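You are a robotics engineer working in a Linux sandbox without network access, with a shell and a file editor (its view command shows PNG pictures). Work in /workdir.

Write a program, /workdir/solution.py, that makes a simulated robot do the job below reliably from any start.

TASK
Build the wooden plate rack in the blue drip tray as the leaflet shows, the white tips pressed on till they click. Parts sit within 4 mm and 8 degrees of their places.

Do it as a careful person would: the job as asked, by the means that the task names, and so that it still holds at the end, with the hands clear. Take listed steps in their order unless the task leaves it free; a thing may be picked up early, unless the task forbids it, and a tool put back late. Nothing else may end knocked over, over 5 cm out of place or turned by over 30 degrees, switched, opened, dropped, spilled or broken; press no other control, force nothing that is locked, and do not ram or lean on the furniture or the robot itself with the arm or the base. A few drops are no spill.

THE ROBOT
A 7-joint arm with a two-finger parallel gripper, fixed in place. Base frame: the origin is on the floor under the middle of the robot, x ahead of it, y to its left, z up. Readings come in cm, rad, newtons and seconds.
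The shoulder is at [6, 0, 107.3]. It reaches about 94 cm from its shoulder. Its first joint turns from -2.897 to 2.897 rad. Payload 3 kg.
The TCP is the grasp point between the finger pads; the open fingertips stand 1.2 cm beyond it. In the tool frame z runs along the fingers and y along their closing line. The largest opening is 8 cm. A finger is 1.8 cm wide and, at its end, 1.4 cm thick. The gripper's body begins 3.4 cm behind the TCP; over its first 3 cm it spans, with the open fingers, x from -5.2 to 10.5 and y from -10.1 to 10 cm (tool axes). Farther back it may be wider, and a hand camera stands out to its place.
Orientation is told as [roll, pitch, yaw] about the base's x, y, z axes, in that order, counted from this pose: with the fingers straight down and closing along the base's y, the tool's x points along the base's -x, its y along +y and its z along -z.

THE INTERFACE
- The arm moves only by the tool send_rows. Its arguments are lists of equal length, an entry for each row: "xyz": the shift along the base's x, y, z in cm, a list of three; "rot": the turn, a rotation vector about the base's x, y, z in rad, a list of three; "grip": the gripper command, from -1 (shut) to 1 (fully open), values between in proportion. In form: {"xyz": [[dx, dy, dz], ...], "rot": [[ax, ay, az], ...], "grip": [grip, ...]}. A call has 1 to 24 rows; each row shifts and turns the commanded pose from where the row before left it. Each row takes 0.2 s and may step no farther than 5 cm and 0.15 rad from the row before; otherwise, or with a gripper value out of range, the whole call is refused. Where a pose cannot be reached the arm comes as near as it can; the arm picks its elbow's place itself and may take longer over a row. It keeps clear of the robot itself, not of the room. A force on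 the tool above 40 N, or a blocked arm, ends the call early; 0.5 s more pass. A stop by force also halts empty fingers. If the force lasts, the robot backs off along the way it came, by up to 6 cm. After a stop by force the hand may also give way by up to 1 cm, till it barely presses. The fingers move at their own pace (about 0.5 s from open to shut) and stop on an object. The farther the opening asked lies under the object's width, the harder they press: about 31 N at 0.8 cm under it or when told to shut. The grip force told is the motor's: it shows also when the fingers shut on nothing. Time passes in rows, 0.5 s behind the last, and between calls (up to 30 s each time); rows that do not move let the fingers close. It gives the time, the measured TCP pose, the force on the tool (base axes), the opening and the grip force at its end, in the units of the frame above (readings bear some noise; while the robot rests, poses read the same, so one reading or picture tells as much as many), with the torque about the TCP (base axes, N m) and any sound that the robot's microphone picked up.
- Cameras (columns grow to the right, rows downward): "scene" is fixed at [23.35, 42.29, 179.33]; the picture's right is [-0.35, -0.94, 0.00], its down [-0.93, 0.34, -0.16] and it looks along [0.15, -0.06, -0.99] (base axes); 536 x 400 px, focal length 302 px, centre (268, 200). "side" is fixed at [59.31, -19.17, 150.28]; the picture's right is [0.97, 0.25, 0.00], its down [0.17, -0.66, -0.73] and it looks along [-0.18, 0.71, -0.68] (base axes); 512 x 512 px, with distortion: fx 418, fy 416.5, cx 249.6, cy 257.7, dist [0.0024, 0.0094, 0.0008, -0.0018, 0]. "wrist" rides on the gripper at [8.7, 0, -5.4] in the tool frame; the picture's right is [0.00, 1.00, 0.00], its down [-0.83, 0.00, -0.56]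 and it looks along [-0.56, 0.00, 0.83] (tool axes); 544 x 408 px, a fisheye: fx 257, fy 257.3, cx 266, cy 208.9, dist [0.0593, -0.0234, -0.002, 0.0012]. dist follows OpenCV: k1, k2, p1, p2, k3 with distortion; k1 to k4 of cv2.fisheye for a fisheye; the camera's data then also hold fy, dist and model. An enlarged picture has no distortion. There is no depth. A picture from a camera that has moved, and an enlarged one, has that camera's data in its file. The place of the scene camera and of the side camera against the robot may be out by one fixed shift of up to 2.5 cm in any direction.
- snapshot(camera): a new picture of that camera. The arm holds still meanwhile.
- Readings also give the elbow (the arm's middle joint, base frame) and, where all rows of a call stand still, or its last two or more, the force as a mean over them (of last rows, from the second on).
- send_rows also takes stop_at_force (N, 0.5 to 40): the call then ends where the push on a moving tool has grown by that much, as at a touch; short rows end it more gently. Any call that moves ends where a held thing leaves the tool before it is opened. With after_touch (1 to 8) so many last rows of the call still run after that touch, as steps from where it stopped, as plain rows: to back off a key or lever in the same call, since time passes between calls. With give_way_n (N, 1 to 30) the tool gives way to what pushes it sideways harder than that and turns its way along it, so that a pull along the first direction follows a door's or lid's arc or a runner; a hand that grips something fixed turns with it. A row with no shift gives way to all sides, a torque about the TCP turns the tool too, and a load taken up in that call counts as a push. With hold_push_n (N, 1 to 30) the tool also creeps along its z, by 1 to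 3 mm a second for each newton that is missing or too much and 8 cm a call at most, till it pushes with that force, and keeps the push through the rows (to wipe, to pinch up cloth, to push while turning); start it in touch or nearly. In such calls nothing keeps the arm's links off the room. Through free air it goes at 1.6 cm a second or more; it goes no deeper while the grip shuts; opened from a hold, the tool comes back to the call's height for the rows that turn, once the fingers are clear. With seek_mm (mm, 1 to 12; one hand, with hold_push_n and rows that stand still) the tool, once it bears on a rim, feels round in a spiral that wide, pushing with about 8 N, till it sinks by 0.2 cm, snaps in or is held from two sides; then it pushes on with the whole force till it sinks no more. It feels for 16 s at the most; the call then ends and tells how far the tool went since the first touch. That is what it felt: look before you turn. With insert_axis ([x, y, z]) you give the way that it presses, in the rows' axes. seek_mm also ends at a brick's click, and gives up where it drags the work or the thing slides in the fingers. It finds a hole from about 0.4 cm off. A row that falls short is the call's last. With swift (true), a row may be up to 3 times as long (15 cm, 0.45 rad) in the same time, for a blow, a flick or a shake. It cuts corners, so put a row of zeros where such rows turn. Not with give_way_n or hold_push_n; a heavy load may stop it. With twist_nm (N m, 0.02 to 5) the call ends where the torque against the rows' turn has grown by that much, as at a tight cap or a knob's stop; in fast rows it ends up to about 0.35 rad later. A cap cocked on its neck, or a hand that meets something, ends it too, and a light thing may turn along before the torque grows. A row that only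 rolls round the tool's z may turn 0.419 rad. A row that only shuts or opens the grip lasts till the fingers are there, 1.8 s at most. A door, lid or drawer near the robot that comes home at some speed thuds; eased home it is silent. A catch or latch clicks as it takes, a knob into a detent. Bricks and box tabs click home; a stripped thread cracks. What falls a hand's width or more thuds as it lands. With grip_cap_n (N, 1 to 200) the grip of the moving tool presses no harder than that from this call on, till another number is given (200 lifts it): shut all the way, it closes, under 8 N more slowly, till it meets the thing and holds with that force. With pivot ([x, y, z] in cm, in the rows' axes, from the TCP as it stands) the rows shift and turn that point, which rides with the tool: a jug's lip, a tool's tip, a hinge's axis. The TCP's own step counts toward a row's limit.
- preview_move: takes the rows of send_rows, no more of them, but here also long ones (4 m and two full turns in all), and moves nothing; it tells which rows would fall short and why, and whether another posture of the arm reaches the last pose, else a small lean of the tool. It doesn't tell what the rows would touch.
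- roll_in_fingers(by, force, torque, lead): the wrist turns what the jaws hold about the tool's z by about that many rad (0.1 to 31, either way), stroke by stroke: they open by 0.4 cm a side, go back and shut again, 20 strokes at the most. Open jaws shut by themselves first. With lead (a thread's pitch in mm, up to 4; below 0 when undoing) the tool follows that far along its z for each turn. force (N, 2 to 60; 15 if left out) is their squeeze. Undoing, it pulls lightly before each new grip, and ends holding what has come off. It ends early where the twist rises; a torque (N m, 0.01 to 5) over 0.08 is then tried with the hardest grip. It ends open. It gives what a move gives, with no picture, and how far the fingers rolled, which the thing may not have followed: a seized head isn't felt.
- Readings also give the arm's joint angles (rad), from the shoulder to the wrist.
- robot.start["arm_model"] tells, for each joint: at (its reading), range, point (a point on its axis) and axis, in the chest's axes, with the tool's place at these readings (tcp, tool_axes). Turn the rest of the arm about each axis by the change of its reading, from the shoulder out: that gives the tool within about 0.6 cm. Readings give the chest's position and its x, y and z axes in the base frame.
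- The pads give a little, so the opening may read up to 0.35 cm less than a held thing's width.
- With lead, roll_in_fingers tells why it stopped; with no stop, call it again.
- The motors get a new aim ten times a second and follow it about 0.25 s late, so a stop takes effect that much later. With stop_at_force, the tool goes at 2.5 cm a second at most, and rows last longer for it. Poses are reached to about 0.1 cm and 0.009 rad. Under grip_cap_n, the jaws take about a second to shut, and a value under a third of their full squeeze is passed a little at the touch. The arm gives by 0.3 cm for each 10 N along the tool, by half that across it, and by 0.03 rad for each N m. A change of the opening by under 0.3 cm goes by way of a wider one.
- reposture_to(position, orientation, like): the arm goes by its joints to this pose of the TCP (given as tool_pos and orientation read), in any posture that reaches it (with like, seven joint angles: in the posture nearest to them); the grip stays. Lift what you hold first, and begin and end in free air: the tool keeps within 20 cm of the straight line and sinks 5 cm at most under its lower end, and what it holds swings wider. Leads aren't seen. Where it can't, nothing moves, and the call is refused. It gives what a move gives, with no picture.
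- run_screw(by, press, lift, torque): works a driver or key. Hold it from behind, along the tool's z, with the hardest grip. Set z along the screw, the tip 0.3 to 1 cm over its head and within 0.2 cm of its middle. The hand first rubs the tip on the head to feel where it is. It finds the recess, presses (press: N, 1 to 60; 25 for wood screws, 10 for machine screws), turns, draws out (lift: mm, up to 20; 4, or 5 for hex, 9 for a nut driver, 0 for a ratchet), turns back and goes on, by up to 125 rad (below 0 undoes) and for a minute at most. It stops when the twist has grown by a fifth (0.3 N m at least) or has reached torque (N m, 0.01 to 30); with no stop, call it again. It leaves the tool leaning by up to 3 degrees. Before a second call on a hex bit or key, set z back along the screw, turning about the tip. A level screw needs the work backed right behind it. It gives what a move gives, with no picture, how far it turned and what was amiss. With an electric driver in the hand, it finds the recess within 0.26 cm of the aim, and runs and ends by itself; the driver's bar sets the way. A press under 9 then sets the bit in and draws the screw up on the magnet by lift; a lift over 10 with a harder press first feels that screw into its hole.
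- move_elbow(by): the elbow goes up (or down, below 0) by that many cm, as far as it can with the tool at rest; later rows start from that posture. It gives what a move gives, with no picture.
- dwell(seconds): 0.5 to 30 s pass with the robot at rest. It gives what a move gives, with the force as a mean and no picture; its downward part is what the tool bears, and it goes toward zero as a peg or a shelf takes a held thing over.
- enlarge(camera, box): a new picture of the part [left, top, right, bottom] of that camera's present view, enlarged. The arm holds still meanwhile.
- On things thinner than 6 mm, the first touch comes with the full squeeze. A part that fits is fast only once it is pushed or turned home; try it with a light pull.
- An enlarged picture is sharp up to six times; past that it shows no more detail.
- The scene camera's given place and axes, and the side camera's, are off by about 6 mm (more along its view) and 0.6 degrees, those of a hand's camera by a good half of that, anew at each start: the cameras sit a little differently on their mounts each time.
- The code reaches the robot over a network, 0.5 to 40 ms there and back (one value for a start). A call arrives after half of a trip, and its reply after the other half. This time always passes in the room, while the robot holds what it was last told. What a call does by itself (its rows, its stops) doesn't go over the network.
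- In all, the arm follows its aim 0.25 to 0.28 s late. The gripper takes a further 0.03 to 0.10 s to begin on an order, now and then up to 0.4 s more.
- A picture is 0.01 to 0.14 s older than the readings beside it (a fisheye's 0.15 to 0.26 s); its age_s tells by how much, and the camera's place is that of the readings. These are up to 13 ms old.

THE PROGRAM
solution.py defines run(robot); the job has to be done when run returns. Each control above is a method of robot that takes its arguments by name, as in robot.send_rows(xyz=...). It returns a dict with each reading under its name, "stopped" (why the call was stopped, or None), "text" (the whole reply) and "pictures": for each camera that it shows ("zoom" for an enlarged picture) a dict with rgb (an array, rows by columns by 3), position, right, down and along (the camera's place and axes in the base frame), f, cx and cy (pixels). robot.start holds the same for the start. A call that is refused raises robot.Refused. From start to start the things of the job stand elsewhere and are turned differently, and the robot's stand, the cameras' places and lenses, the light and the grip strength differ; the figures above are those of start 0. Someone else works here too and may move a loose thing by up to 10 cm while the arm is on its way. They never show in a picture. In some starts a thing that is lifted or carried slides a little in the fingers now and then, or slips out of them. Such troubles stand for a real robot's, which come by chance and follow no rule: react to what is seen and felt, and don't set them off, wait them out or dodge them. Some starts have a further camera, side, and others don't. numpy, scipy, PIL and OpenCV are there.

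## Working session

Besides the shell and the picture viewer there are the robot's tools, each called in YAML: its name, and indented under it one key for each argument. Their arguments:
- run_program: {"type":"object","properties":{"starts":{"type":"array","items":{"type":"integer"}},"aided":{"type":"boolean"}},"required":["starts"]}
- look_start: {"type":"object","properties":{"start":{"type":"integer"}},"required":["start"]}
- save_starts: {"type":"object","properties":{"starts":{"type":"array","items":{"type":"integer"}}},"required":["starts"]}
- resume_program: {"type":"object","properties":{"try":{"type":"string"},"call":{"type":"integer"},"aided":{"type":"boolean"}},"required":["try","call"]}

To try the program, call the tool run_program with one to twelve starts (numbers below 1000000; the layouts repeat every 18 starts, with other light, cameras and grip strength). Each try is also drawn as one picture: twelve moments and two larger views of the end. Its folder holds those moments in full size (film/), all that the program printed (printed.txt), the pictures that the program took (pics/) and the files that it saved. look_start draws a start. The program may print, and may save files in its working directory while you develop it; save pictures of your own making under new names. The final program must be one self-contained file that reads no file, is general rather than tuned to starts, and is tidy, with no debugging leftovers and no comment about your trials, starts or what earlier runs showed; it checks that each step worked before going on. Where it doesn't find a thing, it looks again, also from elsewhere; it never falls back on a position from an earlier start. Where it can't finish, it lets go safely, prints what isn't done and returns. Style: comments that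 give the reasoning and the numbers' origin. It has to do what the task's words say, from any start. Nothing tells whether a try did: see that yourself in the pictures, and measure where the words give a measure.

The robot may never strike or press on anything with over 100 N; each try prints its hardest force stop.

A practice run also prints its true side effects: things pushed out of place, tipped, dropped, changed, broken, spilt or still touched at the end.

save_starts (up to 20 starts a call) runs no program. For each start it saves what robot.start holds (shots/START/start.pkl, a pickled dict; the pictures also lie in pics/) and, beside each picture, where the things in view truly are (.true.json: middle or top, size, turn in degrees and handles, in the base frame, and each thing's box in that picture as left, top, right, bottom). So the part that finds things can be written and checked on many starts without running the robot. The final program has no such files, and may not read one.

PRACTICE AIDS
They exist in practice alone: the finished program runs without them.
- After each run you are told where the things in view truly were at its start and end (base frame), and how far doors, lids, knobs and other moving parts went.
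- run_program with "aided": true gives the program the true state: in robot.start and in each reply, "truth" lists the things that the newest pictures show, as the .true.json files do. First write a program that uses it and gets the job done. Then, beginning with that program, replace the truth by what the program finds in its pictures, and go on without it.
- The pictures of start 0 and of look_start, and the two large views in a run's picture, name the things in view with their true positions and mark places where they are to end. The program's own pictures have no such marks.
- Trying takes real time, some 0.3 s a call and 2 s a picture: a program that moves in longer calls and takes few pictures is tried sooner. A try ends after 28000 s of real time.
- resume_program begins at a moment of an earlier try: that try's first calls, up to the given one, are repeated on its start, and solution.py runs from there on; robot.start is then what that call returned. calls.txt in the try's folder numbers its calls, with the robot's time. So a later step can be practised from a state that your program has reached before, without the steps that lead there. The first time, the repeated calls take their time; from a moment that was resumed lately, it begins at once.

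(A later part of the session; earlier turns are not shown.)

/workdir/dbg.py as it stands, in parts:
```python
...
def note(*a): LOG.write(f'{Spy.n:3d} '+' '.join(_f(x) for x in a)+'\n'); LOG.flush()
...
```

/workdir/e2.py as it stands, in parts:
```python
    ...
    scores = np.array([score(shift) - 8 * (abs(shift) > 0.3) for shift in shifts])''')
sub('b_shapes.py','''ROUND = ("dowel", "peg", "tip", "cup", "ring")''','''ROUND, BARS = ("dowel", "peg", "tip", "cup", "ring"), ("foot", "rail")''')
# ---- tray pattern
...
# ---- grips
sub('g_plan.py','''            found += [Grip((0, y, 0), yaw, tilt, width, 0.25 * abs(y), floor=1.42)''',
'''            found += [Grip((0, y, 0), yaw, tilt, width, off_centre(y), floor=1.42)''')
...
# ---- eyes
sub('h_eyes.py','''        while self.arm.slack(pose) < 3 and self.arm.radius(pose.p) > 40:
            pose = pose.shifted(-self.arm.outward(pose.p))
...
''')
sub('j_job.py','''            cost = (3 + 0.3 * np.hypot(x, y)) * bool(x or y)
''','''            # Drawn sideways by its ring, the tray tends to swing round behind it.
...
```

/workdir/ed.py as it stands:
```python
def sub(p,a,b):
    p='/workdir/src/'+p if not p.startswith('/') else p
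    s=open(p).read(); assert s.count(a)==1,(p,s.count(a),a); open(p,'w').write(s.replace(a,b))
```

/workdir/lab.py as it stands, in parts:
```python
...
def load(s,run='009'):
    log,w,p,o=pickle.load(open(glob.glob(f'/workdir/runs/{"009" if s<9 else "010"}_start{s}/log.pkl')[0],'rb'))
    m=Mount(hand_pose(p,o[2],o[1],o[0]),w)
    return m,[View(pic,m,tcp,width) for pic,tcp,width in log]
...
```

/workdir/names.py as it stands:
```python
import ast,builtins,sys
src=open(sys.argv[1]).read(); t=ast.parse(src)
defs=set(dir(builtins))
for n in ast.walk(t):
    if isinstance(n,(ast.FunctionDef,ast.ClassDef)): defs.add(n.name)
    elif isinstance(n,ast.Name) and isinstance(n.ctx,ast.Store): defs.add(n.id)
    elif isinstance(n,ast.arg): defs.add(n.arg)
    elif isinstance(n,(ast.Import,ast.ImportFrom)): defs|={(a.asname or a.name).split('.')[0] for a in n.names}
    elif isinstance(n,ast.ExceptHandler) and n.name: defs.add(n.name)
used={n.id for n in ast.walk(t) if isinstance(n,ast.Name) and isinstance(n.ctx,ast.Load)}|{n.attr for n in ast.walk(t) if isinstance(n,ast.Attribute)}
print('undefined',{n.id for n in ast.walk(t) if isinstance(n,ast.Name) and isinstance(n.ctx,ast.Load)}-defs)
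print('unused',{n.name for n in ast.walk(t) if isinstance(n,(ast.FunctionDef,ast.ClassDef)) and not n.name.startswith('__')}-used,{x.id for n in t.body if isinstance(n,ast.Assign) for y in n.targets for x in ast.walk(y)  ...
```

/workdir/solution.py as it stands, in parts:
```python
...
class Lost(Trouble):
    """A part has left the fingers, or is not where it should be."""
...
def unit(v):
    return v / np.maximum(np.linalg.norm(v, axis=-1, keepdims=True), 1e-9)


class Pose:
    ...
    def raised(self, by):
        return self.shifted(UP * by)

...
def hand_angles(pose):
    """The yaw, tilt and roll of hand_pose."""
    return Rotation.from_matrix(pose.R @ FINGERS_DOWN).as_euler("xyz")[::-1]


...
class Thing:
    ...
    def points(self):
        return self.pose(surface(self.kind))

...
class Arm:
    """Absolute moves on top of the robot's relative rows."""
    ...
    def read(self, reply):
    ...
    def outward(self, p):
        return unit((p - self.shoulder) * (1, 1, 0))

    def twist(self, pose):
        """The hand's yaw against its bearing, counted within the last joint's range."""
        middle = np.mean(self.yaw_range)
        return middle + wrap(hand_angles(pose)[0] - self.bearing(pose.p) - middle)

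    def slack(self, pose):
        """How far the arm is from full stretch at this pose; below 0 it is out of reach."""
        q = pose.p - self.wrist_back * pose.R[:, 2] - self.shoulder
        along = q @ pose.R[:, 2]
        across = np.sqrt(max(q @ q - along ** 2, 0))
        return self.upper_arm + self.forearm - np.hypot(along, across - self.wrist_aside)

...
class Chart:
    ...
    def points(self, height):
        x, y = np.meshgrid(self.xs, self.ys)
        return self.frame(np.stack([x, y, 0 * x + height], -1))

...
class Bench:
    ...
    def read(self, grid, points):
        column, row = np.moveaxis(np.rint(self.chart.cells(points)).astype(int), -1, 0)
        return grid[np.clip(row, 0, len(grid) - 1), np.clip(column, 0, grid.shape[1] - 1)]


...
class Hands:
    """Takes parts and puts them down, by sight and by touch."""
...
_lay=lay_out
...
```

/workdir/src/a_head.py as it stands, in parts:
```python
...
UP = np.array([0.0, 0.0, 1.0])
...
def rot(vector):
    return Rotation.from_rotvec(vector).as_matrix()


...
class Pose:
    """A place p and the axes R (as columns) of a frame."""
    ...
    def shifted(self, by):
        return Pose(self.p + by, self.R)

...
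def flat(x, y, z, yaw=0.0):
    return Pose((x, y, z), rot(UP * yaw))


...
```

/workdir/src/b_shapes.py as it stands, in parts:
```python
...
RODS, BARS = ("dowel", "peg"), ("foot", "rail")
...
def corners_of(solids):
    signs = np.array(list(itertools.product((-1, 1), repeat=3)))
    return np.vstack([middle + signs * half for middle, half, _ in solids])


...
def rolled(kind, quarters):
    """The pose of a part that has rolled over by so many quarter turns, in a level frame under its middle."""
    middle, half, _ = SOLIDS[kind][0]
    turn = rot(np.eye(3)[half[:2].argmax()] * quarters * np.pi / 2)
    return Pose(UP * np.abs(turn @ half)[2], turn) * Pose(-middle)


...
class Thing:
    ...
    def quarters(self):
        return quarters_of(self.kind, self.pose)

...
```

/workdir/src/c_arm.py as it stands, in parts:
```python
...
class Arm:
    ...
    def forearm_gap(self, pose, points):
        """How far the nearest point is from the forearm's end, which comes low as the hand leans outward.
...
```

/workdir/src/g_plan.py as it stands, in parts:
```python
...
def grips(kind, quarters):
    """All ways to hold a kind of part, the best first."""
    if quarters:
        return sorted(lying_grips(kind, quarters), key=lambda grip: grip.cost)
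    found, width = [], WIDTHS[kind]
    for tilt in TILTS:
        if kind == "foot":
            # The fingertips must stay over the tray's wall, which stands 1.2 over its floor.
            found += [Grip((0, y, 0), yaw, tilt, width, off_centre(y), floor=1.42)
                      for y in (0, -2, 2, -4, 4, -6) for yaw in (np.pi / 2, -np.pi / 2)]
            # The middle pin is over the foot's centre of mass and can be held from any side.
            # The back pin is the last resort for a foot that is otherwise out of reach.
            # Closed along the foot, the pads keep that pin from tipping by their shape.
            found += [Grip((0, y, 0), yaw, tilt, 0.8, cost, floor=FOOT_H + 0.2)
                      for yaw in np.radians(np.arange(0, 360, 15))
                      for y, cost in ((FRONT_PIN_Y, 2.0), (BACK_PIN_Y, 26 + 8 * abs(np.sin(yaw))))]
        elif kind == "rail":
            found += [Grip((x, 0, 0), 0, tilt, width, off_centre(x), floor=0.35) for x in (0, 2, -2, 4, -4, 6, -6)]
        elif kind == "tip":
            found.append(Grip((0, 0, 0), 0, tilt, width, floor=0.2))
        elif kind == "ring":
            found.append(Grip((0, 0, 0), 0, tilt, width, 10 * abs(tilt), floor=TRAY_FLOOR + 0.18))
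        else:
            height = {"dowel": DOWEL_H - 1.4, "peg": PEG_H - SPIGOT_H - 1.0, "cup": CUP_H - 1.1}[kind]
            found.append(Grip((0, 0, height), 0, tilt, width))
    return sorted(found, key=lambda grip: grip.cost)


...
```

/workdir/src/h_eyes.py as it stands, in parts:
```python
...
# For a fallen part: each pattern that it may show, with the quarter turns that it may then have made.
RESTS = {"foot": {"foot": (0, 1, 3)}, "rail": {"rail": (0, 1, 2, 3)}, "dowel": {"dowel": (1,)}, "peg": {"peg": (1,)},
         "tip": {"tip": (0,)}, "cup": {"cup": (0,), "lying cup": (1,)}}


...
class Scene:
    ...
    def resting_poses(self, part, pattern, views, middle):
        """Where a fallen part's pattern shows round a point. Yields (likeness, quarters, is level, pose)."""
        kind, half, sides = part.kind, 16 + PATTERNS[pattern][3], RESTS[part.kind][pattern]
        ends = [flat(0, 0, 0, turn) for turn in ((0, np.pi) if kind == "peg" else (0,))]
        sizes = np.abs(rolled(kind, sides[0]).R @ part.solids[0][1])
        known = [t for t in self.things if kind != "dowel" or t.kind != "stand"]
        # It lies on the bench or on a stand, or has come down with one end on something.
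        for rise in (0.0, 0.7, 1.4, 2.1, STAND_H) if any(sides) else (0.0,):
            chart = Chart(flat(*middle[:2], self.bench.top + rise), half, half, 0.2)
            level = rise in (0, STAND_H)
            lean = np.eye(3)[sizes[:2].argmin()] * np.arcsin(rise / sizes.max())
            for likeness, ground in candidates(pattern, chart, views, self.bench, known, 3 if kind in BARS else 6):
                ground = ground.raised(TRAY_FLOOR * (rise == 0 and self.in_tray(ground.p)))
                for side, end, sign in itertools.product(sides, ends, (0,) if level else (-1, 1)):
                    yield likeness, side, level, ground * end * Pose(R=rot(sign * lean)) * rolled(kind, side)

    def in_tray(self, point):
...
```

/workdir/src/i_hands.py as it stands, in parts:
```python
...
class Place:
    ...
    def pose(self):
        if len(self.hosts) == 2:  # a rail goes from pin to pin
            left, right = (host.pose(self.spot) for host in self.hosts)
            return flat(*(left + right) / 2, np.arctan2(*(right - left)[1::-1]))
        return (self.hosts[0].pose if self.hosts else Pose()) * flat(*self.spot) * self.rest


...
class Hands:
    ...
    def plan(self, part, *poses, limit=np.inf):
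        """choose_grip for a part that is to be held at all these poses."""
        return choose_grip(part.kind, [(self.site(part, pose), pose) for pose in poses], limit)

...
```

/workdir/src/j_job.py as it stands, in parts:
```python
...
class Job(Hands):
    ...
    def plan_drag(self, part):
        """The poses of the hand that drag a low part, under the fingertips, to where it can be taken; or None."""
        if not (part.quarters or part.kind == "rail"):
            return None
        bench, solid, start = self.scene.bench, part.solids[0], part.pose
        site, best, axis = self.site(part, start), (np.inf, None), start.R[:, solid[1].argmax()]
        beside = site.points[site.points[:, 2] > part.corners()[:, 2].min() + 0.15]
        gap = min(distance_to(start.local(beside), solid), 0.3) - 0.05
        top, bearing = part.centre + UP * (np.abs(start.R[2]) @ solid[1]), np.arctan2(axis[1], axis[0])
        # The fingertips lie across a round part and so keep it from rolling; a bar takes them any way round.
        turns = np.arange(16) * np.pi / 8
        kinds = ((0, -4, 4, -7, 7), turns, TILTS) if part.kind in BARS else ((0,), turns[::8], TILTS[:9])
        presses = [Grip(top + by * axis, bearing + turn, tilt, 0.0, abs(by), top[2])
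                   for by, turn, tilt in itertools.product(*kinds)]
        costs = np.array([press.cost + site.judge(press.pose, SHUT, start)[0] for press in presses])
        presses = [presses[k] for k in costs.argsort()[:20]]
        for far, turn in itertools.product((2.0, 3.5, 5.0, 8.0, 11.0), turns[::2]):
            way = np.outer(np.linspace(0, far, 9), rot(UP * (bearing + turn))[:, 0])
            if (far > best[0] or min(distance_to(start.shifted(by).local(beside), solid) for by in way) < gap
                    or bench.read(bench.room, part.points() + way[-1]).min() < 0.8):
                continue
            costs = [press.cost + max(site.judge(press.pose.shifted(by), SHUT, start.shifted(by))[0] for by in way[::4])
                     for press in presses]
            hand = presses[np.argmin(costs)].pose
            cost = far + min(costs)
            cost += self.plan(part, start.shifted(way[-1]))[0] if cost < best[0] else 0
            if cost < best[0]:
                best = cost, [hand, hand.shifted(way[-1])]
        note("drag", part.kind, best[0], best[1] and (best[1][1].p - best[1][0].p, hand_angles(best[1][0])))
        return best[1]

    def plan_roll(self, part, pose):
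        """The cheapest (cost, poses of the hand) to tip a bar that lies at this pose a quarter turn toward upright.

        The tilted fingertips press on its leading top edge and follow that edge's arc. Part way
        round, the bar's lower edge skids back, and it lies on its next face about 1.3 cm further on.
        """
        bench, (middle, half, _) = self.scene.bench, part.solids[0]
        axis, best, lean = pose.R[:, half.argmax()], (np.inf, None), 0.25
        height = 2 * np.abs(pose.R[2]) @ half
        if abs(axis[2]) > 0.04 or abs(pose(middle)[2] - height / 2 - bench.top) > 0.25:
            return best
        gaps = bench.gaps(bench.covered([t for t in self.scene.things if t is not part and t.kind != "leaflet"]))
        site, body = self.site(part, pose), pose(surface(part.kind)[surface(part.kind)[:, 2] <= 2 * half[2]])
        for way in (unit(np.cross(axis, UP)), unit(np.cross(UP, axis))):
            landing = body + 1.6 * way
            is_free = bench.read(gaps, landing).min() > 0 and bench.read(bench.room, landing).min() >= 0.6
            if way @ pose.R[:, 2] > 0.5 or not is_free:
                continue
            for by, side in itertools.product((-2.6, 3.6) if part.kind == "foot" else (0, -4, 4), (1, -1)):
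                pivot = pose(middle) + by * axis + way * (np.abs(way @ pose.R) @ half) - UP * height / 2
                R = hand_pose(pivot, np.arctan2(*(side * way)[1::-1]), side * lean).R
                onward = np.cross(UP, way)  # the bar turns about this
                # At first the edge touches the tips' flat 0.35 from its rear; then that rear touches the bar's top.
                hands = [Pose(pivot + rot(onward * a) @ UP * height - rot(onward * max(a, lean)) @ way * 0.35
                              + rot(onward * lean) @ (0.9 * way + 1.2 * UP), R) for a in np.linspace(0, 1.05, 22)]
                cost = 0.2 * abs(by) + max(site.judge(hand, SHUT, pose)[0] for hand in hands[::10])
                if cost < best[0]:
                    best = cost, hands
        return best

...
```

View /workdir/m.png

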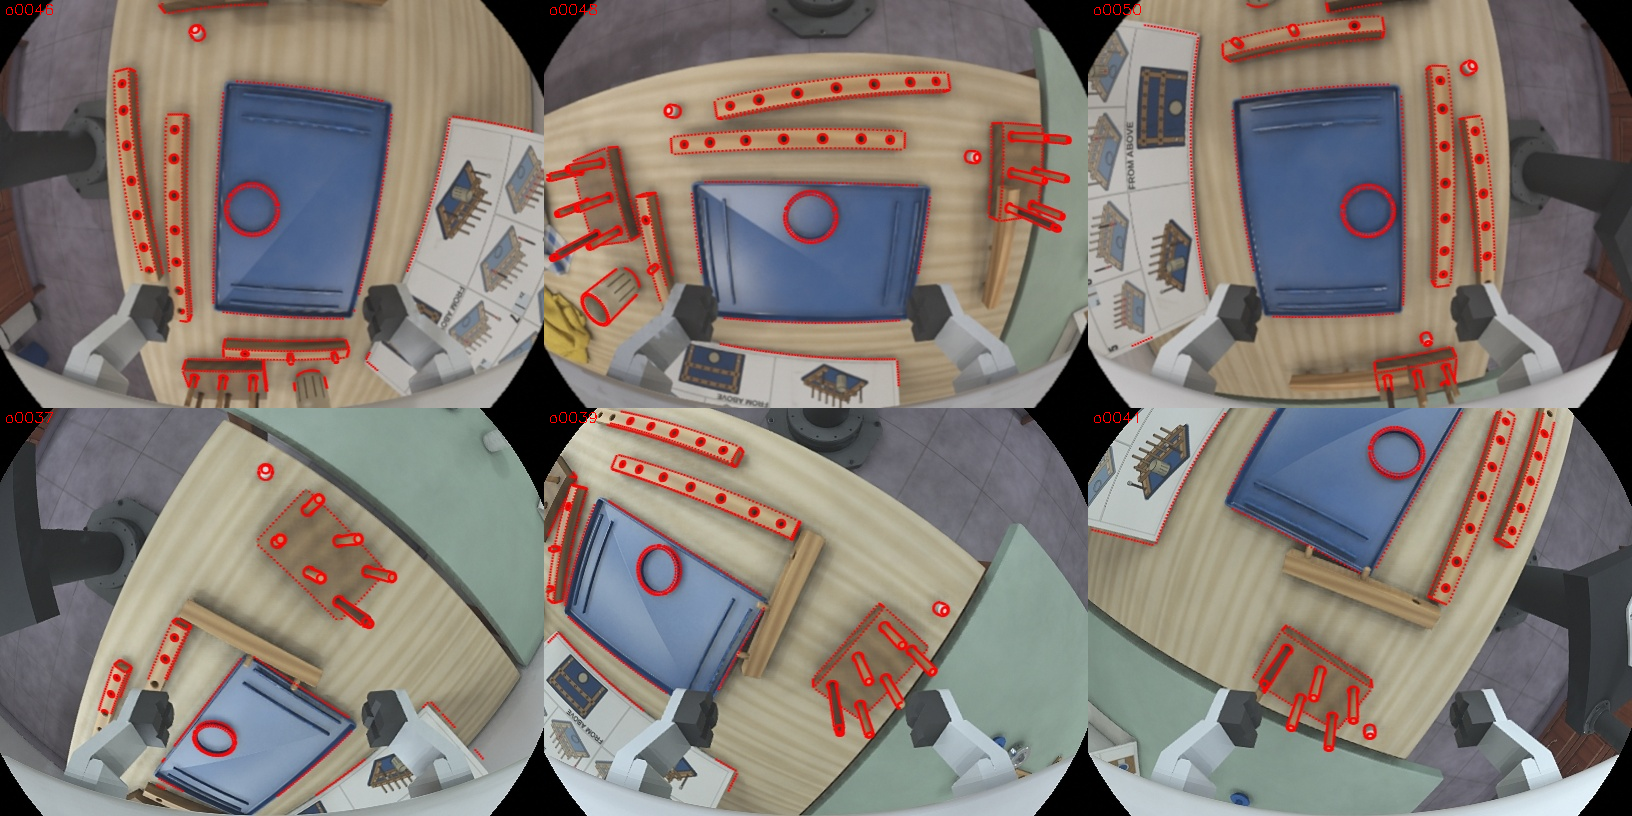

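```bash
cd /workdir; cat > e_.py <<'EOF'
from ed import sub
sub('b_shapes.py','Pose(UP * np.abs(turn @ half)[2], turn)','Pose(UP * (np.abs(turn[2]) @ half), turn)')
sub('h_eyes.py','''RESTS = {"foot": {"foot": (0, 1, 3)}, "rail": {"rail": (0, 1, 2, 3)}, "dowel": {"dowel": (1,)}, "peg": {"peg": (1,)},
         "tip": {"tip": (0,)}, "cup": {"cup": (0,), "lying cup": (1,)}}
''','''# A bar that leans on something may stay on an edge, between two quarters.
RESTS = {"foot": {"foot": (0, 0.5, 1, 2, 3, 3.5)}, "rail": {"rail": np.arange(0, 4, 0.5)}, "dowel": {"dowel": (1,)},
         "peg": {"peg": (1,)}, "tip": {"tip": (0,)}, "cup": {"cup": (0,), "lying cup": (1,)}}
''')
sub('h_eyes.py','''                    yield likeness, side, level, ground * end * Pose(R=rot(sign * lean)) * rolled(kind, side)
''','''                    pose = ground * end * Pose(R=rot(sign * lean)) * rolled(kind, side)
                    if pose(corners_of(part.solids))[:, 2].min() > self.bench.top - 0.5:
                        yield likeness, side, level and side % 1 == 0, pose
''')
sub('g_plan.py','''    """All ways to hold a kind of part, the best first."""
''','''    """All ways to hold a kind of part, the best first."""
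    if kind == "foot" and quarters == 2:  # it could not be set down again, on its pins
        return []
''')
sub('j_job.py','''        if not (part.quarters or part.kind == "rail"):
            return None
''','''        if part.pose.R[2, 2] > 0.95 and part.kind != "rail":
            return None
''')
sub('j_job.py','''        # The fingertips lie across a round part''','''        end = start
        if part.kind in BARS:  # off its prop it falls flat, a foot on its side
            end = flat(*top[:2], bench.top, bearing - np.pi / 2 * (part.kind == "foot")) * rolled(part.kind, 1)
        # The fingertips lie across a round part''')
sub('j_job.py','''self.plan(part, start.shifted(way[-1]))[0] if''','''self.plan(part, end.shifted(way[-1]))[0] if''')
sub('j_job.py','''        if abs(axis[2]) > 0.04 or abs(pose(middle)[2] - height / 2 - bench.top) > 0.25:
''','''        lies_flat = abs(axis[2]) < 0.04 and np.abs(pose.R[2]).max() > 0.97
        if not lies_flat or abs(pose(middle)[2] - height / 2 - bench.top) > 0.25:
''')
EOF
python3 e_.py; cat drop4.py; cat mc2.py | head -60
```

```text
# practice harness: the cup slips out at its first lift; then it is brought into the ring
_pick=Hands.pick; _send=Arm.send; _st={'arm':False}
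def pick(self,part,goal):
    _pick(self,part,goal)
    if not hasattr(part,'drops') and part.kind in DROPS: part.drops=1; _st['arm']=True
def send(self,rows,**o):
    if _st['arm'] and self.held and len(rows)>=4:
        _st['arm']=False; k=6; z=np.zeros(3); rg=np.random.default_rng(int(self.robot.start['pictures']['wrist']['rgb'].sum()%100000)); ow=self.outward(self.pose.p); a=rg.uniform(0,6.28); ax=np.array([np.cos(a),np.sin(a),0]); inw=np.clip(self.radius(self.pose.p)-72,0,9); rows=[(UP*3,z)]*2+[(-ow*inw/3,ax*.13)]*3+[(z,ax*.13)]+[(z,z)]*4
        g=[-1.0]*k+[1.0]*4
        self.read(self.robot.send_rows(xyz=[[float(v) for v in r[0]] for r in rows],rot=[[float(v) for v in r[1]] for r in rows],grip=g))
        note('DROP',self.held.kind,k,self.width); _send(self,[(UP*4,z)]*3) if 0 else None; h=self.held; self.held=None; self.opening=8; _send(self,[(UP*4,z)]*3+[(z,-ax*.13)]*4); raise Lost(h,'was dropped')
    return _send(self,rows,**o)
Hands.pick=pick; Arm.send=send
DROPS=('cup',)
_lay=lay_out
def lay_out(tray): return _lay(tray)[-1:]
# planner-only Monte Carlo: a bar slips during the lift and comes to rest near where it lay, often against a neighbour
from mc import *
class Sim2(Sim):
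    def fall(s,t,old):
        sc=s.scene; pts=np.vstack([o.points() for o in sc.things if o is not t and o.kind!='leaflet']); q=s.rng.choice(RESTS[t.kind][t.kind]); base=flat(*old.p[:2],sc.bench.top,old.yaw)
        def free(p):
            loc=p.local(pts); return min(distance_to(loc,x) for x in t.solids)>.03 and sc.bench.read(sc.bench.room,p(surface(t.kind))).min()>0 and not sc.in_tray(p(t.solids[0][0]))
        for _ in range(100):
            d=s.rng.normal(0,1,3)*((1.5,3.,.08) if t.kind=='rail' else (3,1.5,.15)); last=None
            for k in np.linspace(0,1,25):
                p=base*flat(k*d[0],k*d[1],0,k*d[2])*rolled(t.kind,q)
                if free(p): last=p
                elif last: break
            if last: t.pose=last; s.log.append(('fell',int(q))); return
        t.pose=old
    def pick(s,part,goal):
        old=part.pose; kind,s.kind=s.kind,None
        try: super().pick(part,goal)
        finally: s.kind=kind
        if part.kind==s.kind and not s.done:
            s.skip-=1
            if s.skip<0: s.done=True; s.arm.hold(None); s.fall(part,old); raise Lost(part,'slipped')
    def recover(s,part): s.scene.lost.remove(part); s.scene.things.append(part); return True
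    def stroke(s,part,poses):
        if len(poses)==2: return super().stroke(part,poses)
        way=unit((poses[-1].p-poses[0].p)*(1,1,0)); c=part.centre; new=Pose(c+1.3*way,rot(np.cross(UP,way)*np.pi/2))*Pose(-c)*part.pose
        part.pose=new; part.pose=new.raised(s.scene.bench.top-new(corners_of(part.solids[:1]))[:,2].min()); s.log.append(('roll',part.quarters))
if __name__=='__main__':
  seeds=[int(x) for x in sys.argv[1].split(',')] if ',' in sys.argv[1] else range(int(sys.argv[1]),int(sys.argv[2]),int(sys.argv[3]))
  for seed in seeds:
    lay,run=runs[seed%18]; kind=('rail','rail','foot')[seed//18%3]; t0=time.time(); j=Sim2(run,seed,kind); out=io.StringIO()
    with contextlib.redirect_stdout(out):
        try:
            for place in j.places[:5]: j.attempt(j.bring,place)
            ok=True
        except GivenUp: ok=False
    print(seed,lay,kind,'ok' if ok else 'FAIL',sum(p.part is not None for p in j.places),j.log,{x[9:] for x in out.getvalue().split('\n') if x and 'slipped' not in x},round(time.time()-t0),flush=True)
```

```bash
cd /workdir; cat > e_.py <<'EOF'
from ed import sub
sub('j_job.py','''        if part.kind in BARS:  # off its prop it falls flat, a foot on its side
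            end = flat(*top[:2], bench.top, bearing - np.pi / 2 * (part.kind == "foot")) * rolled(part.kind, 1)
''','''        if part.kind in BARS:  # off its prop it falls flat, a foot on its side
            yaw, quarters = (bearing - np.pi / 2, 1) if part.kind == "foot" else (bearing, part.quarters)
            end = flat(*top[:2], bench.top, yaw) * rolled(part.kind, quarters)
''')
EOF
python3 e_.py
cat > drop5.py <<'EOF'

# practice harness: tumbling drops of the feet and a rail; in one layout the plain job, with a check of the forearm's model
_pick=Hands.pick; _send=Arm.send; _lay=lay_out; _run=run; _st={'arm':None,'rng':None,'plain':False}
def fk(robot,q):
    m=robot.start['arm_model']; T=Pose(); out=[]
    for p,a,q0,q1 in zip(m['point'],m['axis'],m['at'],q):
        out.append((T(p)+robot.start['chest position'],T.R@unit(np.array(a,float)))); T=T*Pose(p,rot(unit(np.array(a,float))*(q1-q0)))*Pose(-np.array(p))
    return out
def pick(self,part,goal):
    _pick(self,part,goal); a=self.arm; J=fk(self.robot,a.reply['joint angles'])
    z,ah=a.pose.R[:,2],unit(a.outward(a.pose.p)-np.tan(.6)*UP); l=unit(np.cross(ah,z)); j=a.pose.p-a.wrist_back*z-a.wrist_aside*np.cross(z,l)
    note('FK',part.kind,hand_angles(a.pose)[1],a.twist(a.pose),'dj',J[5][0]-j,'axis',J[5][1],l,'fore',J[4][1],ah,'gap',min(a.forearm_gap(a.pose,t.points()) for t in self.scene.things if t is not part))
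    if not _st['plain'] and not hasattr(part,'drops'):
        part.drops=1; _st['arm']=part.pose.R[:,part.solids[0][1].argmax()]*_st['rng'].choice([-1,1])
def send(self,rows,**o):
    if _st['arm'] is not None and self.held and len(rows)>=4:
        ax=_st['arm']; _st['arm']=None; z=np.zeros(3); far=self.slack(self.pose)<8; k=3 if far else 5
        rows=[(UP*3,z)]*(3 if self.held.kind=='rail' else 4)+[(-self.outward(self.pose.p)*.8*far,ax*.13)]*k+[(z,z)]*2; g=[-1.0]*len(rows)+[0.3]*3; rows+=[(z,z)]*3+[(UP*3,-ax*.13)]*k; g+=[-1.]*k
        self.read(self.robot.send_rows(xyz=[[float(v) for v in r[0]] for r in rows],rot=[[float(v) for v in r[1]] for r in rows],grip=g))
        note('DROP',self.held.kind,self.width); h=self.held; self.held=None; h.pose=h.pose.raised(-20); raise Lost(h,'was dropped')
    return _send(self,rows,**o)
Hands.pick=pick; Arm.send=send
def lay_out(tray): return _lay(tray)[:99 if _st['plain'] else 3]
def run(robot):
    _st['rng']=np.random.default_rng(int(robot.start['pictures']['wrist']['rgb'].sum()%100000)); _st['plain']=np.linalg.norm(np.array(robot.start['tool_pos'][:2])-(39.75,27.89))<.2
    _run(robot)
EOF
python3 -c "
import pickle
for i in range(18): print(i,pickle.load(open(f'shots/{i}/start.pkl','rb'))['tool_pos'])" | tr '\n' ' '
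cat src/*.py dbg.py drop5.py > solution.py; python3 names.py solution.py
```

```text
0 [21.95, 38.71, 105.5] 1 [27.03, 31.15, 99.59] 2 [41.63, 37.43, 100.24] 3 [17.26, 44.04, 107.45] 4 [38.29, 30.09, 99.66] 5 [37.39, 41.67, 106.46] 6 [46.02, 15.34, 103.45] 7 [39.73, 27.91, 100.48] 8 [16.47, 45.0, 98.38] 9 [17.33, 36.09, 99.9] 10 [10.02, 42.42, 100.06] 11 [37.38, 30.92, 99.68] 12 [36.36, 32.12, 107.28] 13 [47.2, 11.2, 104.23] 14 [0.11, 39.88, 100.72] 15 [2.37, 54.09, 107.96] 16 [49.62, 15.68, 101.25] 17 [48.68, 25.14, 105.77] undefined set()
unused set() set()
```

run_program:
  starts: [202,213,200,203,207,205]

```text
start 202: the program ran to its end; ended at 1495 s after 318 calls; force stops 0; side effects: none; picture: runs/035_start202/film.png
truly, at the start (base frame, cm): blue drip tray middle [62.8, 52.0, 74.8], turned -48.0 degrees; rack foot middle [48.8, 68.5, 76.0], turned -55.0 degrees; rack rail middle [45.0, 39.7, 75.0], turned -39.0 degrees; pale dowel middle [27.6, 63.7, 78.8], turned -42.0 degrees; pale dowel middle [31.3, 60.3, 78.8], turned -42.0 degrees; pale dowel middle [31.0, 67.4, 78.8], turned -42.0 degrees; pale dowel middle [34.7, 64.0, 78.8], turned -42.0 degrees; pale dowel middle [34.4, 71.1, 78.8], turned -42.0 degrees; dark peg middle [38.1, 67.7, 80.5], turned -42.0 degrees; rack foot middle [78.6, 36.0, 76.0], turned -46.0 degrees; rack rail middle [53.4, 39.3, 75.0], turned -47.0 degrees; pale dowel middle [72.4, 20.9, 78.8], turned -39.0 degrees; pale dowel middle [76.3, 17.7, 78.8], turned -39.0 degrees; pale dowel middle [75.5, 24.8, 78.8], turned -39.0 degrees; pale dowel middle [79.4, 21.6, 78.8], turned -39.0 degrees; pale dowel middle [78.7, 28.7, 78.8], turned -39.0 degrees
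truly, at the end (base frame, cm): blue drip tray middle [62.8, 52.0, 74.8], turned -48.0 degrees; rack foot middle [52.0, 60.8, 76.3], turned 132.0 degrees; rack rail middle [45.0, 39.7, 75.0], turned -39.0 degrees; pale dowel middle [27.6, 63.7, 78.8], turned -42.0 degrees; pale dowel middle [31.3, 60.3, 78.8], turned -42.0 degrees; pale dowel middle [31.0, 67.4, 78.8], turned -42.0 degrees; pale dowel middle [34.7, 64.0, 78.8], turned -42.0 degrees; pale dowel middle [34.4, 71.1, 78.8], turned -42.0 degrees; dark peg middle [38.1, 67.7, 80.5], turned -42.0 degrees; rack foot middle [75.9, 36.4, 75.0], turned -177.0 degrees; rack rail middle [53.4, 39.3, 75.0], turned -47.0 degrees; pale dowel middle [72.4, 20.9, 78.8], turned -39.0 degrees; pale dowel middle [76.2, 17.7, 78.8], turned -39.0 degrees; pale dowel middle [75.5, 24.8, 78.8], turned -39.0 degrees; pale dowel middle [79.4, 21.6, 78.8], turned -39.0 degrees; pale dowel middle [78.6, 28.7, 78.8], turned -37.0 degrees
Trouble: the foot was dropped.
The lost foot is not to be seen.
Trouble: the foot was dropped.
The lost foot is not to be seen.
Trouble: the foot is not where it lay.
The lost foot is not to be seen.
Trouble: the foot is not where it lay.
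The lost foot is not to be seen.
Trouble: the foot is not where it lay.
The lost foot is not to be seen.
Trouble: the foot is not where it lay.
missing ['left foot', 'right foot', 'front rail']
done 0 real 3947 cpu 1642

start 213: the program ran to its end; ended at 1521 s after 381 calls; force stops 0; side effects: none; picture: runs/035_start213/film.png
truly, at the start (base frame, cm): blue drip tray middle [44.8, 52.2, 74.8], turned -48.0 degrees; rack foot middle [22.6, 60.1, 76.0], turned -38.0 degrees; rack rail middle [36.3, 28.3, 75.0], turned -43.0 degrees; pale dowel middle [11.1, 67.2, 78.8], turned -54.0 degrees; pale dowel middle [14.0, 63.1, 78.8], turned -54.0 degrees; pale dowel middle [15.1, 70.1, 78.8], turned -54.0 degrees; pale dowel middle [18.1, 66.1, 78.8], turned -54.0 degrees; pale dowel middle [19.2, 73.1, 78.8], turned -54.0 degrees; dark peg middle [22.1, 69.0, 80.5], turned -54.0 degrees; rack foot middle [58.2, 37.5, 76.0], turned -40.0 degrees; rack rail middle [32.3, 39.9, 75.0], turned -41.0 degrees; pale dowel middle [55.7, 26.6, 78.8], turned -61.0 degrees; pale dowel middle [58.2, 22.2, 78.8], turned -61.0 degrees; pale dowel middle [60.1, 29.0, 78.8], turned -61.0 degrees; pale dowel middle [62.5, 24.6, 78.8], turned -61.0 degrees; pale dowel middle [64.5, 31.4, 78.8], turned -61.0 degrees
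truly, at the end (base frame, cm): blue drip tray middle [44.8, 52.2, 74.8], turned -48.0 degrees; rack foot middle [26.4, 57.2, 75.7], turned -38.0 degrees; rack rail middle [36.3, 28.3, 75.0], turned -43.0 degrees; pale dowel middle [11.1, 67.2, 78.8], turned -54.0 degrees; pale dowel middle [14.0, 63.1, 78.8], turned -54.0 degrees; pale dowel middle [15.1, 70.1, 78.8], turned -54.0 degrees; pale dowel middle [18.1, 66.1, 78.8], turned -54.0 degrees; pale dowel middle [19.2, 73.1, 78.8], turned -54.0 degrees; dark peg middle [22.1, 69.0, 80.5], turned -54.0 degrees; rack foot middle [36.4, 61.5, 76.4], turned -48.0 degrees; rack rail middle [32.3, 39.9, 75.0], turned -41.0 degrees; pale dowel middle [55.7, 26.6, 78.8], turned -61.0 degrees; pale dowel middle [58.2, 22.2, 78.8], turned -61.0 degrees; pale dowel middle [60.1, 29.0, 78.8], turned -61.0 degrees; pale dowel middle [62.5, 24.6, 78.8], turned -61.0 degrees; pale dowel middle [64.5, 31.4, 78.8], turned -61.0 degrees
Trouble: the foot was dropped.
The lost foot is not to be seen.
Trouble: the foot was dropped.
The lost foot is not to be seen.
The lost foot is not to be seen.
Trouble: no foot is left in sight.
The lost foot is not to be seen.
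Trouble: no foot is left in sight.
The lost foot is not to be seen.
Trouble: no foot is left in sight.
The lost foot is not to be seen.
Trouble: no foot is left in sight.
The lost foot is not to be seen.
Trouble: no foot is left in sight.
The lost foot is not to be seen.
Trouble: no foot is left in sight.
missing ['right foot', 'front rail']
done 1 real 4003 cpu 1623

start 200: the program ran to its end; ended at 1038 s after 300 calls; force stops 0; side effects: none; picture: runs/035_start200/film.png
truly, at the start (base frame, cm): blue drip tray middle [51.6, 52.5, 74.8], turned -41.0 degrees; rack foot middle [29.8, 60.9, 76.0], turned -47.0 degrees; rack rail middle [32.4, 39.6, 75.0], turned 134.0 degrees; pale dowel middle [22.7, 70.6, 78.8], turned -33.0 degrees; pale dowel middle [26.9, 67.9, 78.8], turned -33.0 degrees; pale dowel middle [25.4, 74.8, 78.8], turned -33.0 degrees; pale dowel middle [29.6, 72.1, 78.8], turned -33.0 degrees; pale dowel middle [28.1, 79.0, 78.8], turned -33.0 degrees; dark peg middle [32.3, 76.3, 80.5], turned -33.0 degrees; rack foot middle [63.1, 36.9, 76.0], turned -44.0 degrees; rack rail middle [44.1, 36.5, 75.0], turned -45.0 degrees; pale dowel middle [61.7, 26.6, 78.8], turned -81.0 degrees; pale dowel middle [62.5, 21.7, 78.8], turned -81.0 degrees; pale dowel middle [66.7, 27.4, 78.8], turned -81.0 degrees; pale dowel middle [67.4, 22.5, 78.8], turned -81.0 degrees; pale dowel middle [71.6, 28.2, 78.8], turned -81.0 degrees
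truly, at the end (base frame, cm): blue drip tray middle [51.6, 52.5, 74.8], turned -41.0 degrees; rack foot middle [42.1, 60.7, 76.4], turned -41.0 degrees; rack rail middle [31.4, 39.8, 75.0], turned 125.0 degrees; pale dowel middle [22.7, 70.6, 78.8], turned -33.0 degrees; pale dowel middle [26.9, 67.9, 78.8], turned -33.0 degrees; pale dowel middle [25.4, 74.8, 78.8], turned -33.0 degrees; pale dowel middle [29.6, 72.1, 78.8], turned -33.0 degrees; pale dowel middle [28.1, 79.0, 78.8], turned -33.0 degrees; dark peg middle [32.3, 76.3, 80.5], turned -33.0 degrees; rack foot middle [60.9, 44.2, 76.4], turned -41.0 degrees; rack rail middle [51.9, 52.9, 77.8], turned 139.0 degrees; pale dowel middle [61.7, 26.6, 78.8], turned -81.0 degrees; pale dowel middle [62.5, 21.7, 78.8], turned -81.0 degrees; pale dowel middle [66.7, 27.4, 78.8], turned -81.0 degrees; pale dowel middle [67.4, 22.5, 78.8], turned -81.0 degrees; pale dowel middle [71.6, 28.2, 78.8], turned -81.0 degrees
Trouble: the foot was dropped.
Trouble: the foot has slipped out of the fingers.
Trouble: the foot was dropped.
Trouble: the rail was dropped.
Trouble: the rail was dropped.
missing []
done 3 real 2339 cpu 562

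start 203: the program ran to its end; ended at 1028 s after 241 calls; force stops 0; side effects: none; picture: runs/035_start203/film.png
truly, at the start (base frame, cm): blue drip tray middle [49.1, 51.3, 74.8], turned -45.0 degrees; rack foot middle [29.1, 62.8, 76.0], turned -48.0 degrees; rack rail middle [32.3, 40.0, 75.0], turned -50.0 degrees; pale dowel middle [15.6, 64.3, 78.8], turned -46.0 degrees; pale dowel middle [19.0, 60.7, 78.8], turned -46.0 degrees; pale dowel middle [19.2, 67.8, 78.8], turned -46.0 degrees; pale dowel middle [22.7, 64.2, 78.8], turned -46.0 degrees; pale dowel middle [22.8, 71.3, 78.8], turned -46.0 degrees; dark peg middle [26.3, 67.6, 80.5], turned -46.0 degrees; rack foot middle [64.3, 31.7, 76.0], turned -45.0 degrees; rack rail middle [37.1, 42.8, 75.0], turned -43.0 degrees; pale dowel middle [62.0, 17.9, 78.8], turned -35.0 degrees; pale dowel middle [66.1, 15.1, 78.8], turned -35.0 degrees; pale dowel middle [64.9, 22.0, 78.8], turned -35.0 degrees; pale dowel middle [69.0, 19.1, 78.8], turned -35.0 degrees; pale dowel middle [67.7, 26.1, 78.8], turned -35.0 degrees
truly, at the end (base frame, cm): blue drip tray middle [49.1, 51.3, 74.8], turned -45.0 degrees; rack foot middle [32.6, 58.7, 75.6], turned -49.0 degrees; rack rail middle [32.3, 40.0, 75.0], turned -50.0 degrees; pale dowel middle [15.6, 64.3, 78.8], turned -46.0 degrees; pale dowel middle [19.0, 60.7, 78.8], turned -46.0 degrees; pale dowel middle [19.2, 67.8, 78.8], turned -46.0 degrees; pale dowel middle [22.7, 64.2, 78.8], turned -46.0 degrees; pale dowel middle [22.8, 71.3, 78.8], turned -46.0 degrees; dark peg middle [26.3, 67.6, 80.5], turned -46.0 degrees; rack foot middle [40.4, 60.1, 76.4], turned -45.0 degrees; rack rail middle [37.2, 42.7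, 75.0], turned -43.0 degrees; pale dowel middle [62.0, 17.9, 78.8], turned -35.0 degrees; pale dowel middle [66.1, 15.1, 78.8], turned -35.0 degrees; pale dowel middle [64.9, 22.0, 78.8], turned -35.0 degrees; pale dowel middle [69.0, 19.1, 78.8], turned -35.0 degrees; pale dowel middle [67.7, 26.1, 78.8], turned -35.0 degrees
Trouble: the foot was dropped.
Trouble: the foot was dropped.
The lost foot is not to be seen.
Trouble: no foot is left in sight.
The lost foot is not to be seen.
Trouble: no foot is left in sight.
The lost foot is not to be seen.
Trouble: no foot is left in sight.
The lost foot is not to be seen.
Trouble: no foot is left in sight.
The lost foot is not to be seen.
Trouble: no foot is left in sight.
missing ['right foot', 'front rail']
done 1 real 3163 cpu 1256

start 207: the program ran to its end; ended at 1714 s after 491 calls; force stops 0; side effects: prack rail0 on the floor; picture: runs/035_start207/film.png
truly, at the start (base frame, cm): blue drip tray middle [53.2, 47.9, 74.8], turned -48.0 degrees; rack foot middle [42.2, 68.2, 76.0], turned -47.0 degrees; rack rail middle [23.7, 48.0, 75.0], turned -42.0 degrees; pale dowel middle [19.1, 59.9, 78.8], turned -41.0 degrees; pale dowel middle [22.9, 56.6, 78.8], turned -41.0 degrees; pale dowel middle [22.4, 63.7, 78.8], turned -41.0 degrees; pale dowel middle [26.2, 60.4, 78.8], turned -41.0 degrees; pale dowel middle [25.7, 67.4, 78.8], turned -41.0 degrees; dark peg middle [29.4, 64.1, 80.5], turned -41.0 degrees; rack foot middle [65.3, 31.8, 76.0], turned -45.0 degrees; rack rail middle [43.8, 35.9, 75.0], turned -41.0 degrees; pale dowel middle [61.1, 20.4, 78.8], turned -41.0 degrees; pale dowel middle [64.9, 17.1, 78.8], turned -41.0 degrees; pale dowel middle [64.4, 24.2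, 78.8], turned -41.0 degrees; pale dowel middle [68.2, 20.8, 78.8], turned -41.0 degrees; pale dowel middle [67.7, 27.9, 78.8], turned -41.0 degrees
truly, at the end (base frame, cm): blue drip tray middle [53.2, 47.9, 74.8], turned -48.0 degrees; rack foot middle [61.6, 38.7, 76.4], turned -48.0 degrees; rack rail middle [-0.9, 27.7, 4.5], turned 60.0 degrees; pale dowel middle [19.1, 59.9, 78.8], turned -41.0 degrees; pale dowel middle [22.9, 56.6, 78.8], turned -41.0 degrees; pale dowel middle [22.4, 63.7, 78.8], turned -41.0 degrees; pale dowel middle [26.2, 60.4, 78.8], turned -41.0 degrees; pale dowel middle [25.7, 67.4, 78.8], turned -41.0 degrees; dark peg middle [29.4, 64.1, 80.5], turned -41.0 degrees; rack foot middle [44.8, 57.3, 76.4], turned -48.0 degrees; rack rail middle [53.6, 48.4, 77.8], turned 132.0 degrees; pale dowel middle [61.1, 20.4, 78.8], turned -42.0 degrees; pale dowel middle [64.8, 17.0, 78.8], turned -46.0 degrees; pale dowel middle [64.4, 24.1, 78.8], turned -42.0 degrees; pale dowel middle [68.2, 20.7, 78.8], turned -43.0 degrees; pale dowel middle [67.8, 27.9, 78.8], turned -42.0 degrees
Trouble: the foot was dropped.
Trouble: the foot was dropped.
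Trouble: the rail was dropped.
Trouble: the rail was dropped.
The lost rail is not to be seen.
missing []
done 3 real 3701 cpu 1056

start 205: the program ran to its end; ended at 903 s after 263 calls; force stops 1, the hardest at 40 N; side effects: none; picture: runs/035_start205/film.png
truly, at the start (base frame, cm): blue drip tray middle [70.8, 10.8, 74.8], turned -95.0 degrees; rack foot middle [73.1, 31.3, 76.0], turned -90.0 degrees; rack rail middle [50.2, 16.0, 75.0], turned -92.0 degrees; pale dowel middle [58.1, 45.3, 78.8], turned -110.0 degrees; pale dowel middle [56.5, 40.6, 78.8], turned -110.0 degrees; pale dowel middle [62.9, 43.6, 78.8], turned -110.0 degrees; pale dowel middle [61.2, 38.9, 78.8], turned -110.0 degrees; pale dowel middle [67.6, 41.9, 78.8], turned -110.0 degrees; dark peg middle [65.9, 37.2, 80.5], turned -110.0 degrees; rack foot middle [57.1, -26.1, 76.0], turned -93.0 degrees; rack rail middle [55.3, 13.8, 75.0], turned -93.0 degrees; pale dowel middle [50.1, -14.7, 78.8], turned -96.0 degrees; pale dowel middle [49.6, -19.7, 78.8], turned -96.0 degrees; pale dowel middle [55.0, -15.3, 78.8], turned -96.0 degrees; pale dowel middle [54.5, -20.2, 78.8], turned -96.0 degrees; pale dowel middle [60.0, -15.8, 78.8], turned -96.0 degrees
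truly, at the end (base frame, cm): blue drip tray middle [70.8, 10.8, 74.8], turned -95.0 degrees; rack foot middle [71.9, 23.3, 76.4], turned -95.0 degrees; rack rail middle [50.2, 16.0, 75.0], turned -92.0 degrees; pale dowel middle [58.1, 45.3, 78.8], turned -110.0 degrees; pale dowel middle [56.5, 40.6, 78.8], turned -110.0 degrees; pale dowel middle [62.9, 43.6, 78.8], turned -110.0 degrees; pale dowel middle [61.2, 38.9, 78.8], turned -110.0 degrees; pale dowel middle [67.6, 41.9, 78.8], turned -110.0 degrees; dark peg middle [65.9, 37.2, 80.5], turned -110.0 degrees; rack foot middle [70.0, -1.6, 76.4], turned -95.0 degrees; rack rail middle [71.5, 10.9, 77.8], turned -94.0 degrees; pale dowel middle [50.1, -14.7, 78.8], turned -95.0 degrees; pale dowel middle [49.6, -19.7, 78.8], turned -95.0 degrees; pale dowel middle [55.0, -15.2, 78.8], turned -95.0 degrees; pale dowel middle [54.6, -20.2, 78.8], turned -95.0 degrees; pale dowel middle [60.0, -15.7, 78.8], turned -95.0 degrees
Trouble: the foot was dropped.
Trouble: the foot was dropped.
Trouble: the rail was dropped.
missing []
done 3 real 2219 cpu 582
```

```bash
cd /workdir; ls -la runs/035*/recs.pkl | awk '{print $5,$9}'; for s in 202 213 203; do echo == $s; awk '/DROP/{f=1} f' runs/035_start$s/notes.txt | grep -v -E "scan|  start" | awk '$2=="guess"{ if($1!=n){ if(n) print b; n=$1; m=0}; if($3>m){m=$3;b=$0}; next} {if(n)print b; n=0; print}' | cut -c1-130 | grep -v -E "FK|mouth|host|near|seat" | head -22; done; grep -B6 -A4 "stopped" runs/035_start205/notes.txt | cut -c1-200
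```

```text
64049690 runs/035_start200/recs.pkl
84728948 runs/035_start202/recs.pkl
62064449 runs/035_start203/recs.pkl
56044902 runs/035_start205/recs.pkl
99412808 runs/035_start207/recs.pkl
96758568 runs/035_start213/recs.pkl
== 202
 35 DROP foot 0.00
 35 TROUBLE the foot was dropped
 43 guess 0.39 642.00 1 [51.85 61.18 75.44] [-1.00 -0.000 -0.000]
 51 guess 0.41 452.00 2 [51.69 61.27 76.73] [0.038 0.033 -1.00]
 59 guess 0.51 540.00 1 [51.75 61.37 76.45] [-0.97 -0.056 -0.25]
 67 guess 0.31 721.00 3 [51.85 61.37 76.35] [0.99 0.051 -0.12]
 77 sight foot 0.80 238.00
 77 pick foot [0.000 0.50 4.08] [-0.27 -0.50 0.000] 2.60 4.46 -0.73
 80 sight foot 0.73 251.00
 83 grip 0.72 28.70 (-0.80 -1.00 0.20) [-0.032 -0.080 -0.052]
 84    extra {'heard': 'thud'}
 84 DROP foot 0.00
 84 TROUBLE the foot was dropped
 92 guess 0.39 713.00 1 [51.72 61.36 76.38] [-0.98 -0.043 -0.21]
100 guess 0.62 691.00 3 [76.40 35.85 75.04] [1.00 0.000 0.000]
108 guess 0.71 727.00 3 [76.37 35.81 75.04] [1.00 0.000 0.000]
108 recovered foot 3 [76.37 35.81 75.04] [1.00 0.000 0.000]
116 guess 0.33 317.00 2 [54.29 58.91 77.94] [-0.000 0.000 -1.00]
124 guess 0.33 473.00 2 [51.72 61.17 77.05] [0.041 -0.025 -1.00]
132 guess 0.37 541.00 1 [51.77 61.28 76.30] [-0.98 -0.050 -0.19]
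140 drag foot inf None
140 TROUBLE the foot is not where it lay
== 213
 33 DROP foot 0.00
 33 TROUBLE the foot was dropped
 41 guess 0.35 630.00 1 [25.63 57.70 75.00] [-1.00 -0.000 0.000]
 49 guess 0.32 622.00 1 [26.47 57.28 75.00] [-1.00 -0.000 -0.000]
 56 guess 0.41 774.00 1 [25.71 57.74 75.00] [-1.00 -0.000 0.000]
 66 sight foot 0.75 229.00
 66 pick foot [0.000 0.50 3.99] [1.39 0.25 -0.000] 2.60 11.56 0.77
 69 sight foot 0.78 162.00
 73 grip 0.70 37.20 (0.10 -0.50 0.50) [-0.025 0.036 -0.036]
 74    stopped: stopped in row 10: the held thing left the tool; the commanded pose is now the measured one 0.00 (58.43 37.87 90.0
 74 DROP foot 0.00
 74 TROUBLE the foot was dropped
 82 guess 0.61 702.00 1 [25.89 57.63 75.28] [-0.95 0.015 0.32]
 90 guess 0.38 703.00 1 [25.39 57.95 75.00] [-1.00 -0.000 -0.000]
 98 guess 0.63 614.00 1 [60.89 36.28 75.14] [-1.00 -0.025 -0.016]
106 guess 0.73 686.00 1 [60.89 36.14 75.00] [-1.00 -0.000 -0.000]
106 recovered foot 1 [60.89 36.14 75.00] [-1.00 -0.000 -0.000]
120 guess 0.32 652.00 1 [26.49 57.23 75.00] [-1.00 -0.000 -0.000]
127 guess 0.40 774.00 1 [25.76 57.79 75.00] [-1.00 -0.000 0.000]
142 stroke -0.10
151 guess 0.74 707.00 0 [59.79 36.99 75.20] [0.000 0.000 1.00]
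158 guess 0.74 762.00 0 [59.80 36.99 75.20] [0.000 0.000 1.00]
== 203
 33 DROP foot 0.01
 33 TROUBLE the foot was dropped
 42 guess 0.66 762.00 0 [64.59 31.96 75.17] [0.000 0.000 1.00]
 49 guess 0.75 762.00 0 [64.57 31.96 75.17] [0.000 0.000 1.00]
 49 recovered foot 0 [64.57 31.96 75.17] [0.000 0.000 1.00]
 51 sight foot 0.73 254.00
 51 pick foot [0.000 0.50 3.80] [2.62 0.000 0.000] 2.60 12.84 2.11
 54 sight foot 0.84 245.00
 57 grip 0.70 43.00 (0.40 0.60 1.20) [-0.16 -0.085 0.050]
 66 down 10 [0.025 0.059 0.031] (-0.40 -1.00 1.10) [-0.000 0.004 -0.005]
 69 after foot 0.72 254.00 [-0.010 0.10 -0.000] 0.00
 69 ===== right foot 232.60
 72 sight foot 0.75 254.00
 72 pick foot [0.000 0.50 3.99] [-0.32 0.25 0.000] 2.60 12.30 -1.53
 75 sight foot 0.88 209.00
 78 grip 0.69 43.60 (0.40 0.70 -0.40) [-0.12 -0.055 -0.055]
 79    extra {'heard': 'thud'}
 79 DROP foot 0.02
 79 TROUBLE the foot was dropped
 87 guess 0.37 711.00 1 [32.06 59.34 75.94] [-1.00 -0.015 0.048]
 95 guess 0.34 439.00 3 [32.86 58.46 75.26] [0.99 -0.025 -0.14]
102 guess 0.42 680.00 1 [32.00 59.37 75.42] [-0.99 -0.005 -0.13]
207 scan rail 55.91 24.56
207 sight rail 0.74 262.00
207 pick rail [0.000 0.000 1.55] [1.53 0.000 0.000] 3.40 28.01 1.25
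211 scan rail 48.76 23.73
211 sight rail 0.75 252.00
211 near [0.028 -0.033 0.000] 0.00
216    stopped: stopped in row 1: the force on the tool passed its limit at 40 N (the readings are from after the stop); the commanded pose is now the measured one 2.19 (55.38 13.67 75.51)
216    extra {'stops so far': '1, the hardest at 40 N'}
216 grip 2.19 43.10 (-0.30 -0.10 0.50) [0.10 -0.010 0.029]
216 FK rail -0.00 1.25 dj [0.59 -1.58 -0.031] axis [-0.44 0.90 0.006] [-0.26 0.96 0.006] fore [0.28 0.14 -0.95] [0.80 0.22 -0.56] gap 40.09
217    extra {'stops so far': '1, the hardest at 40 N'}
```

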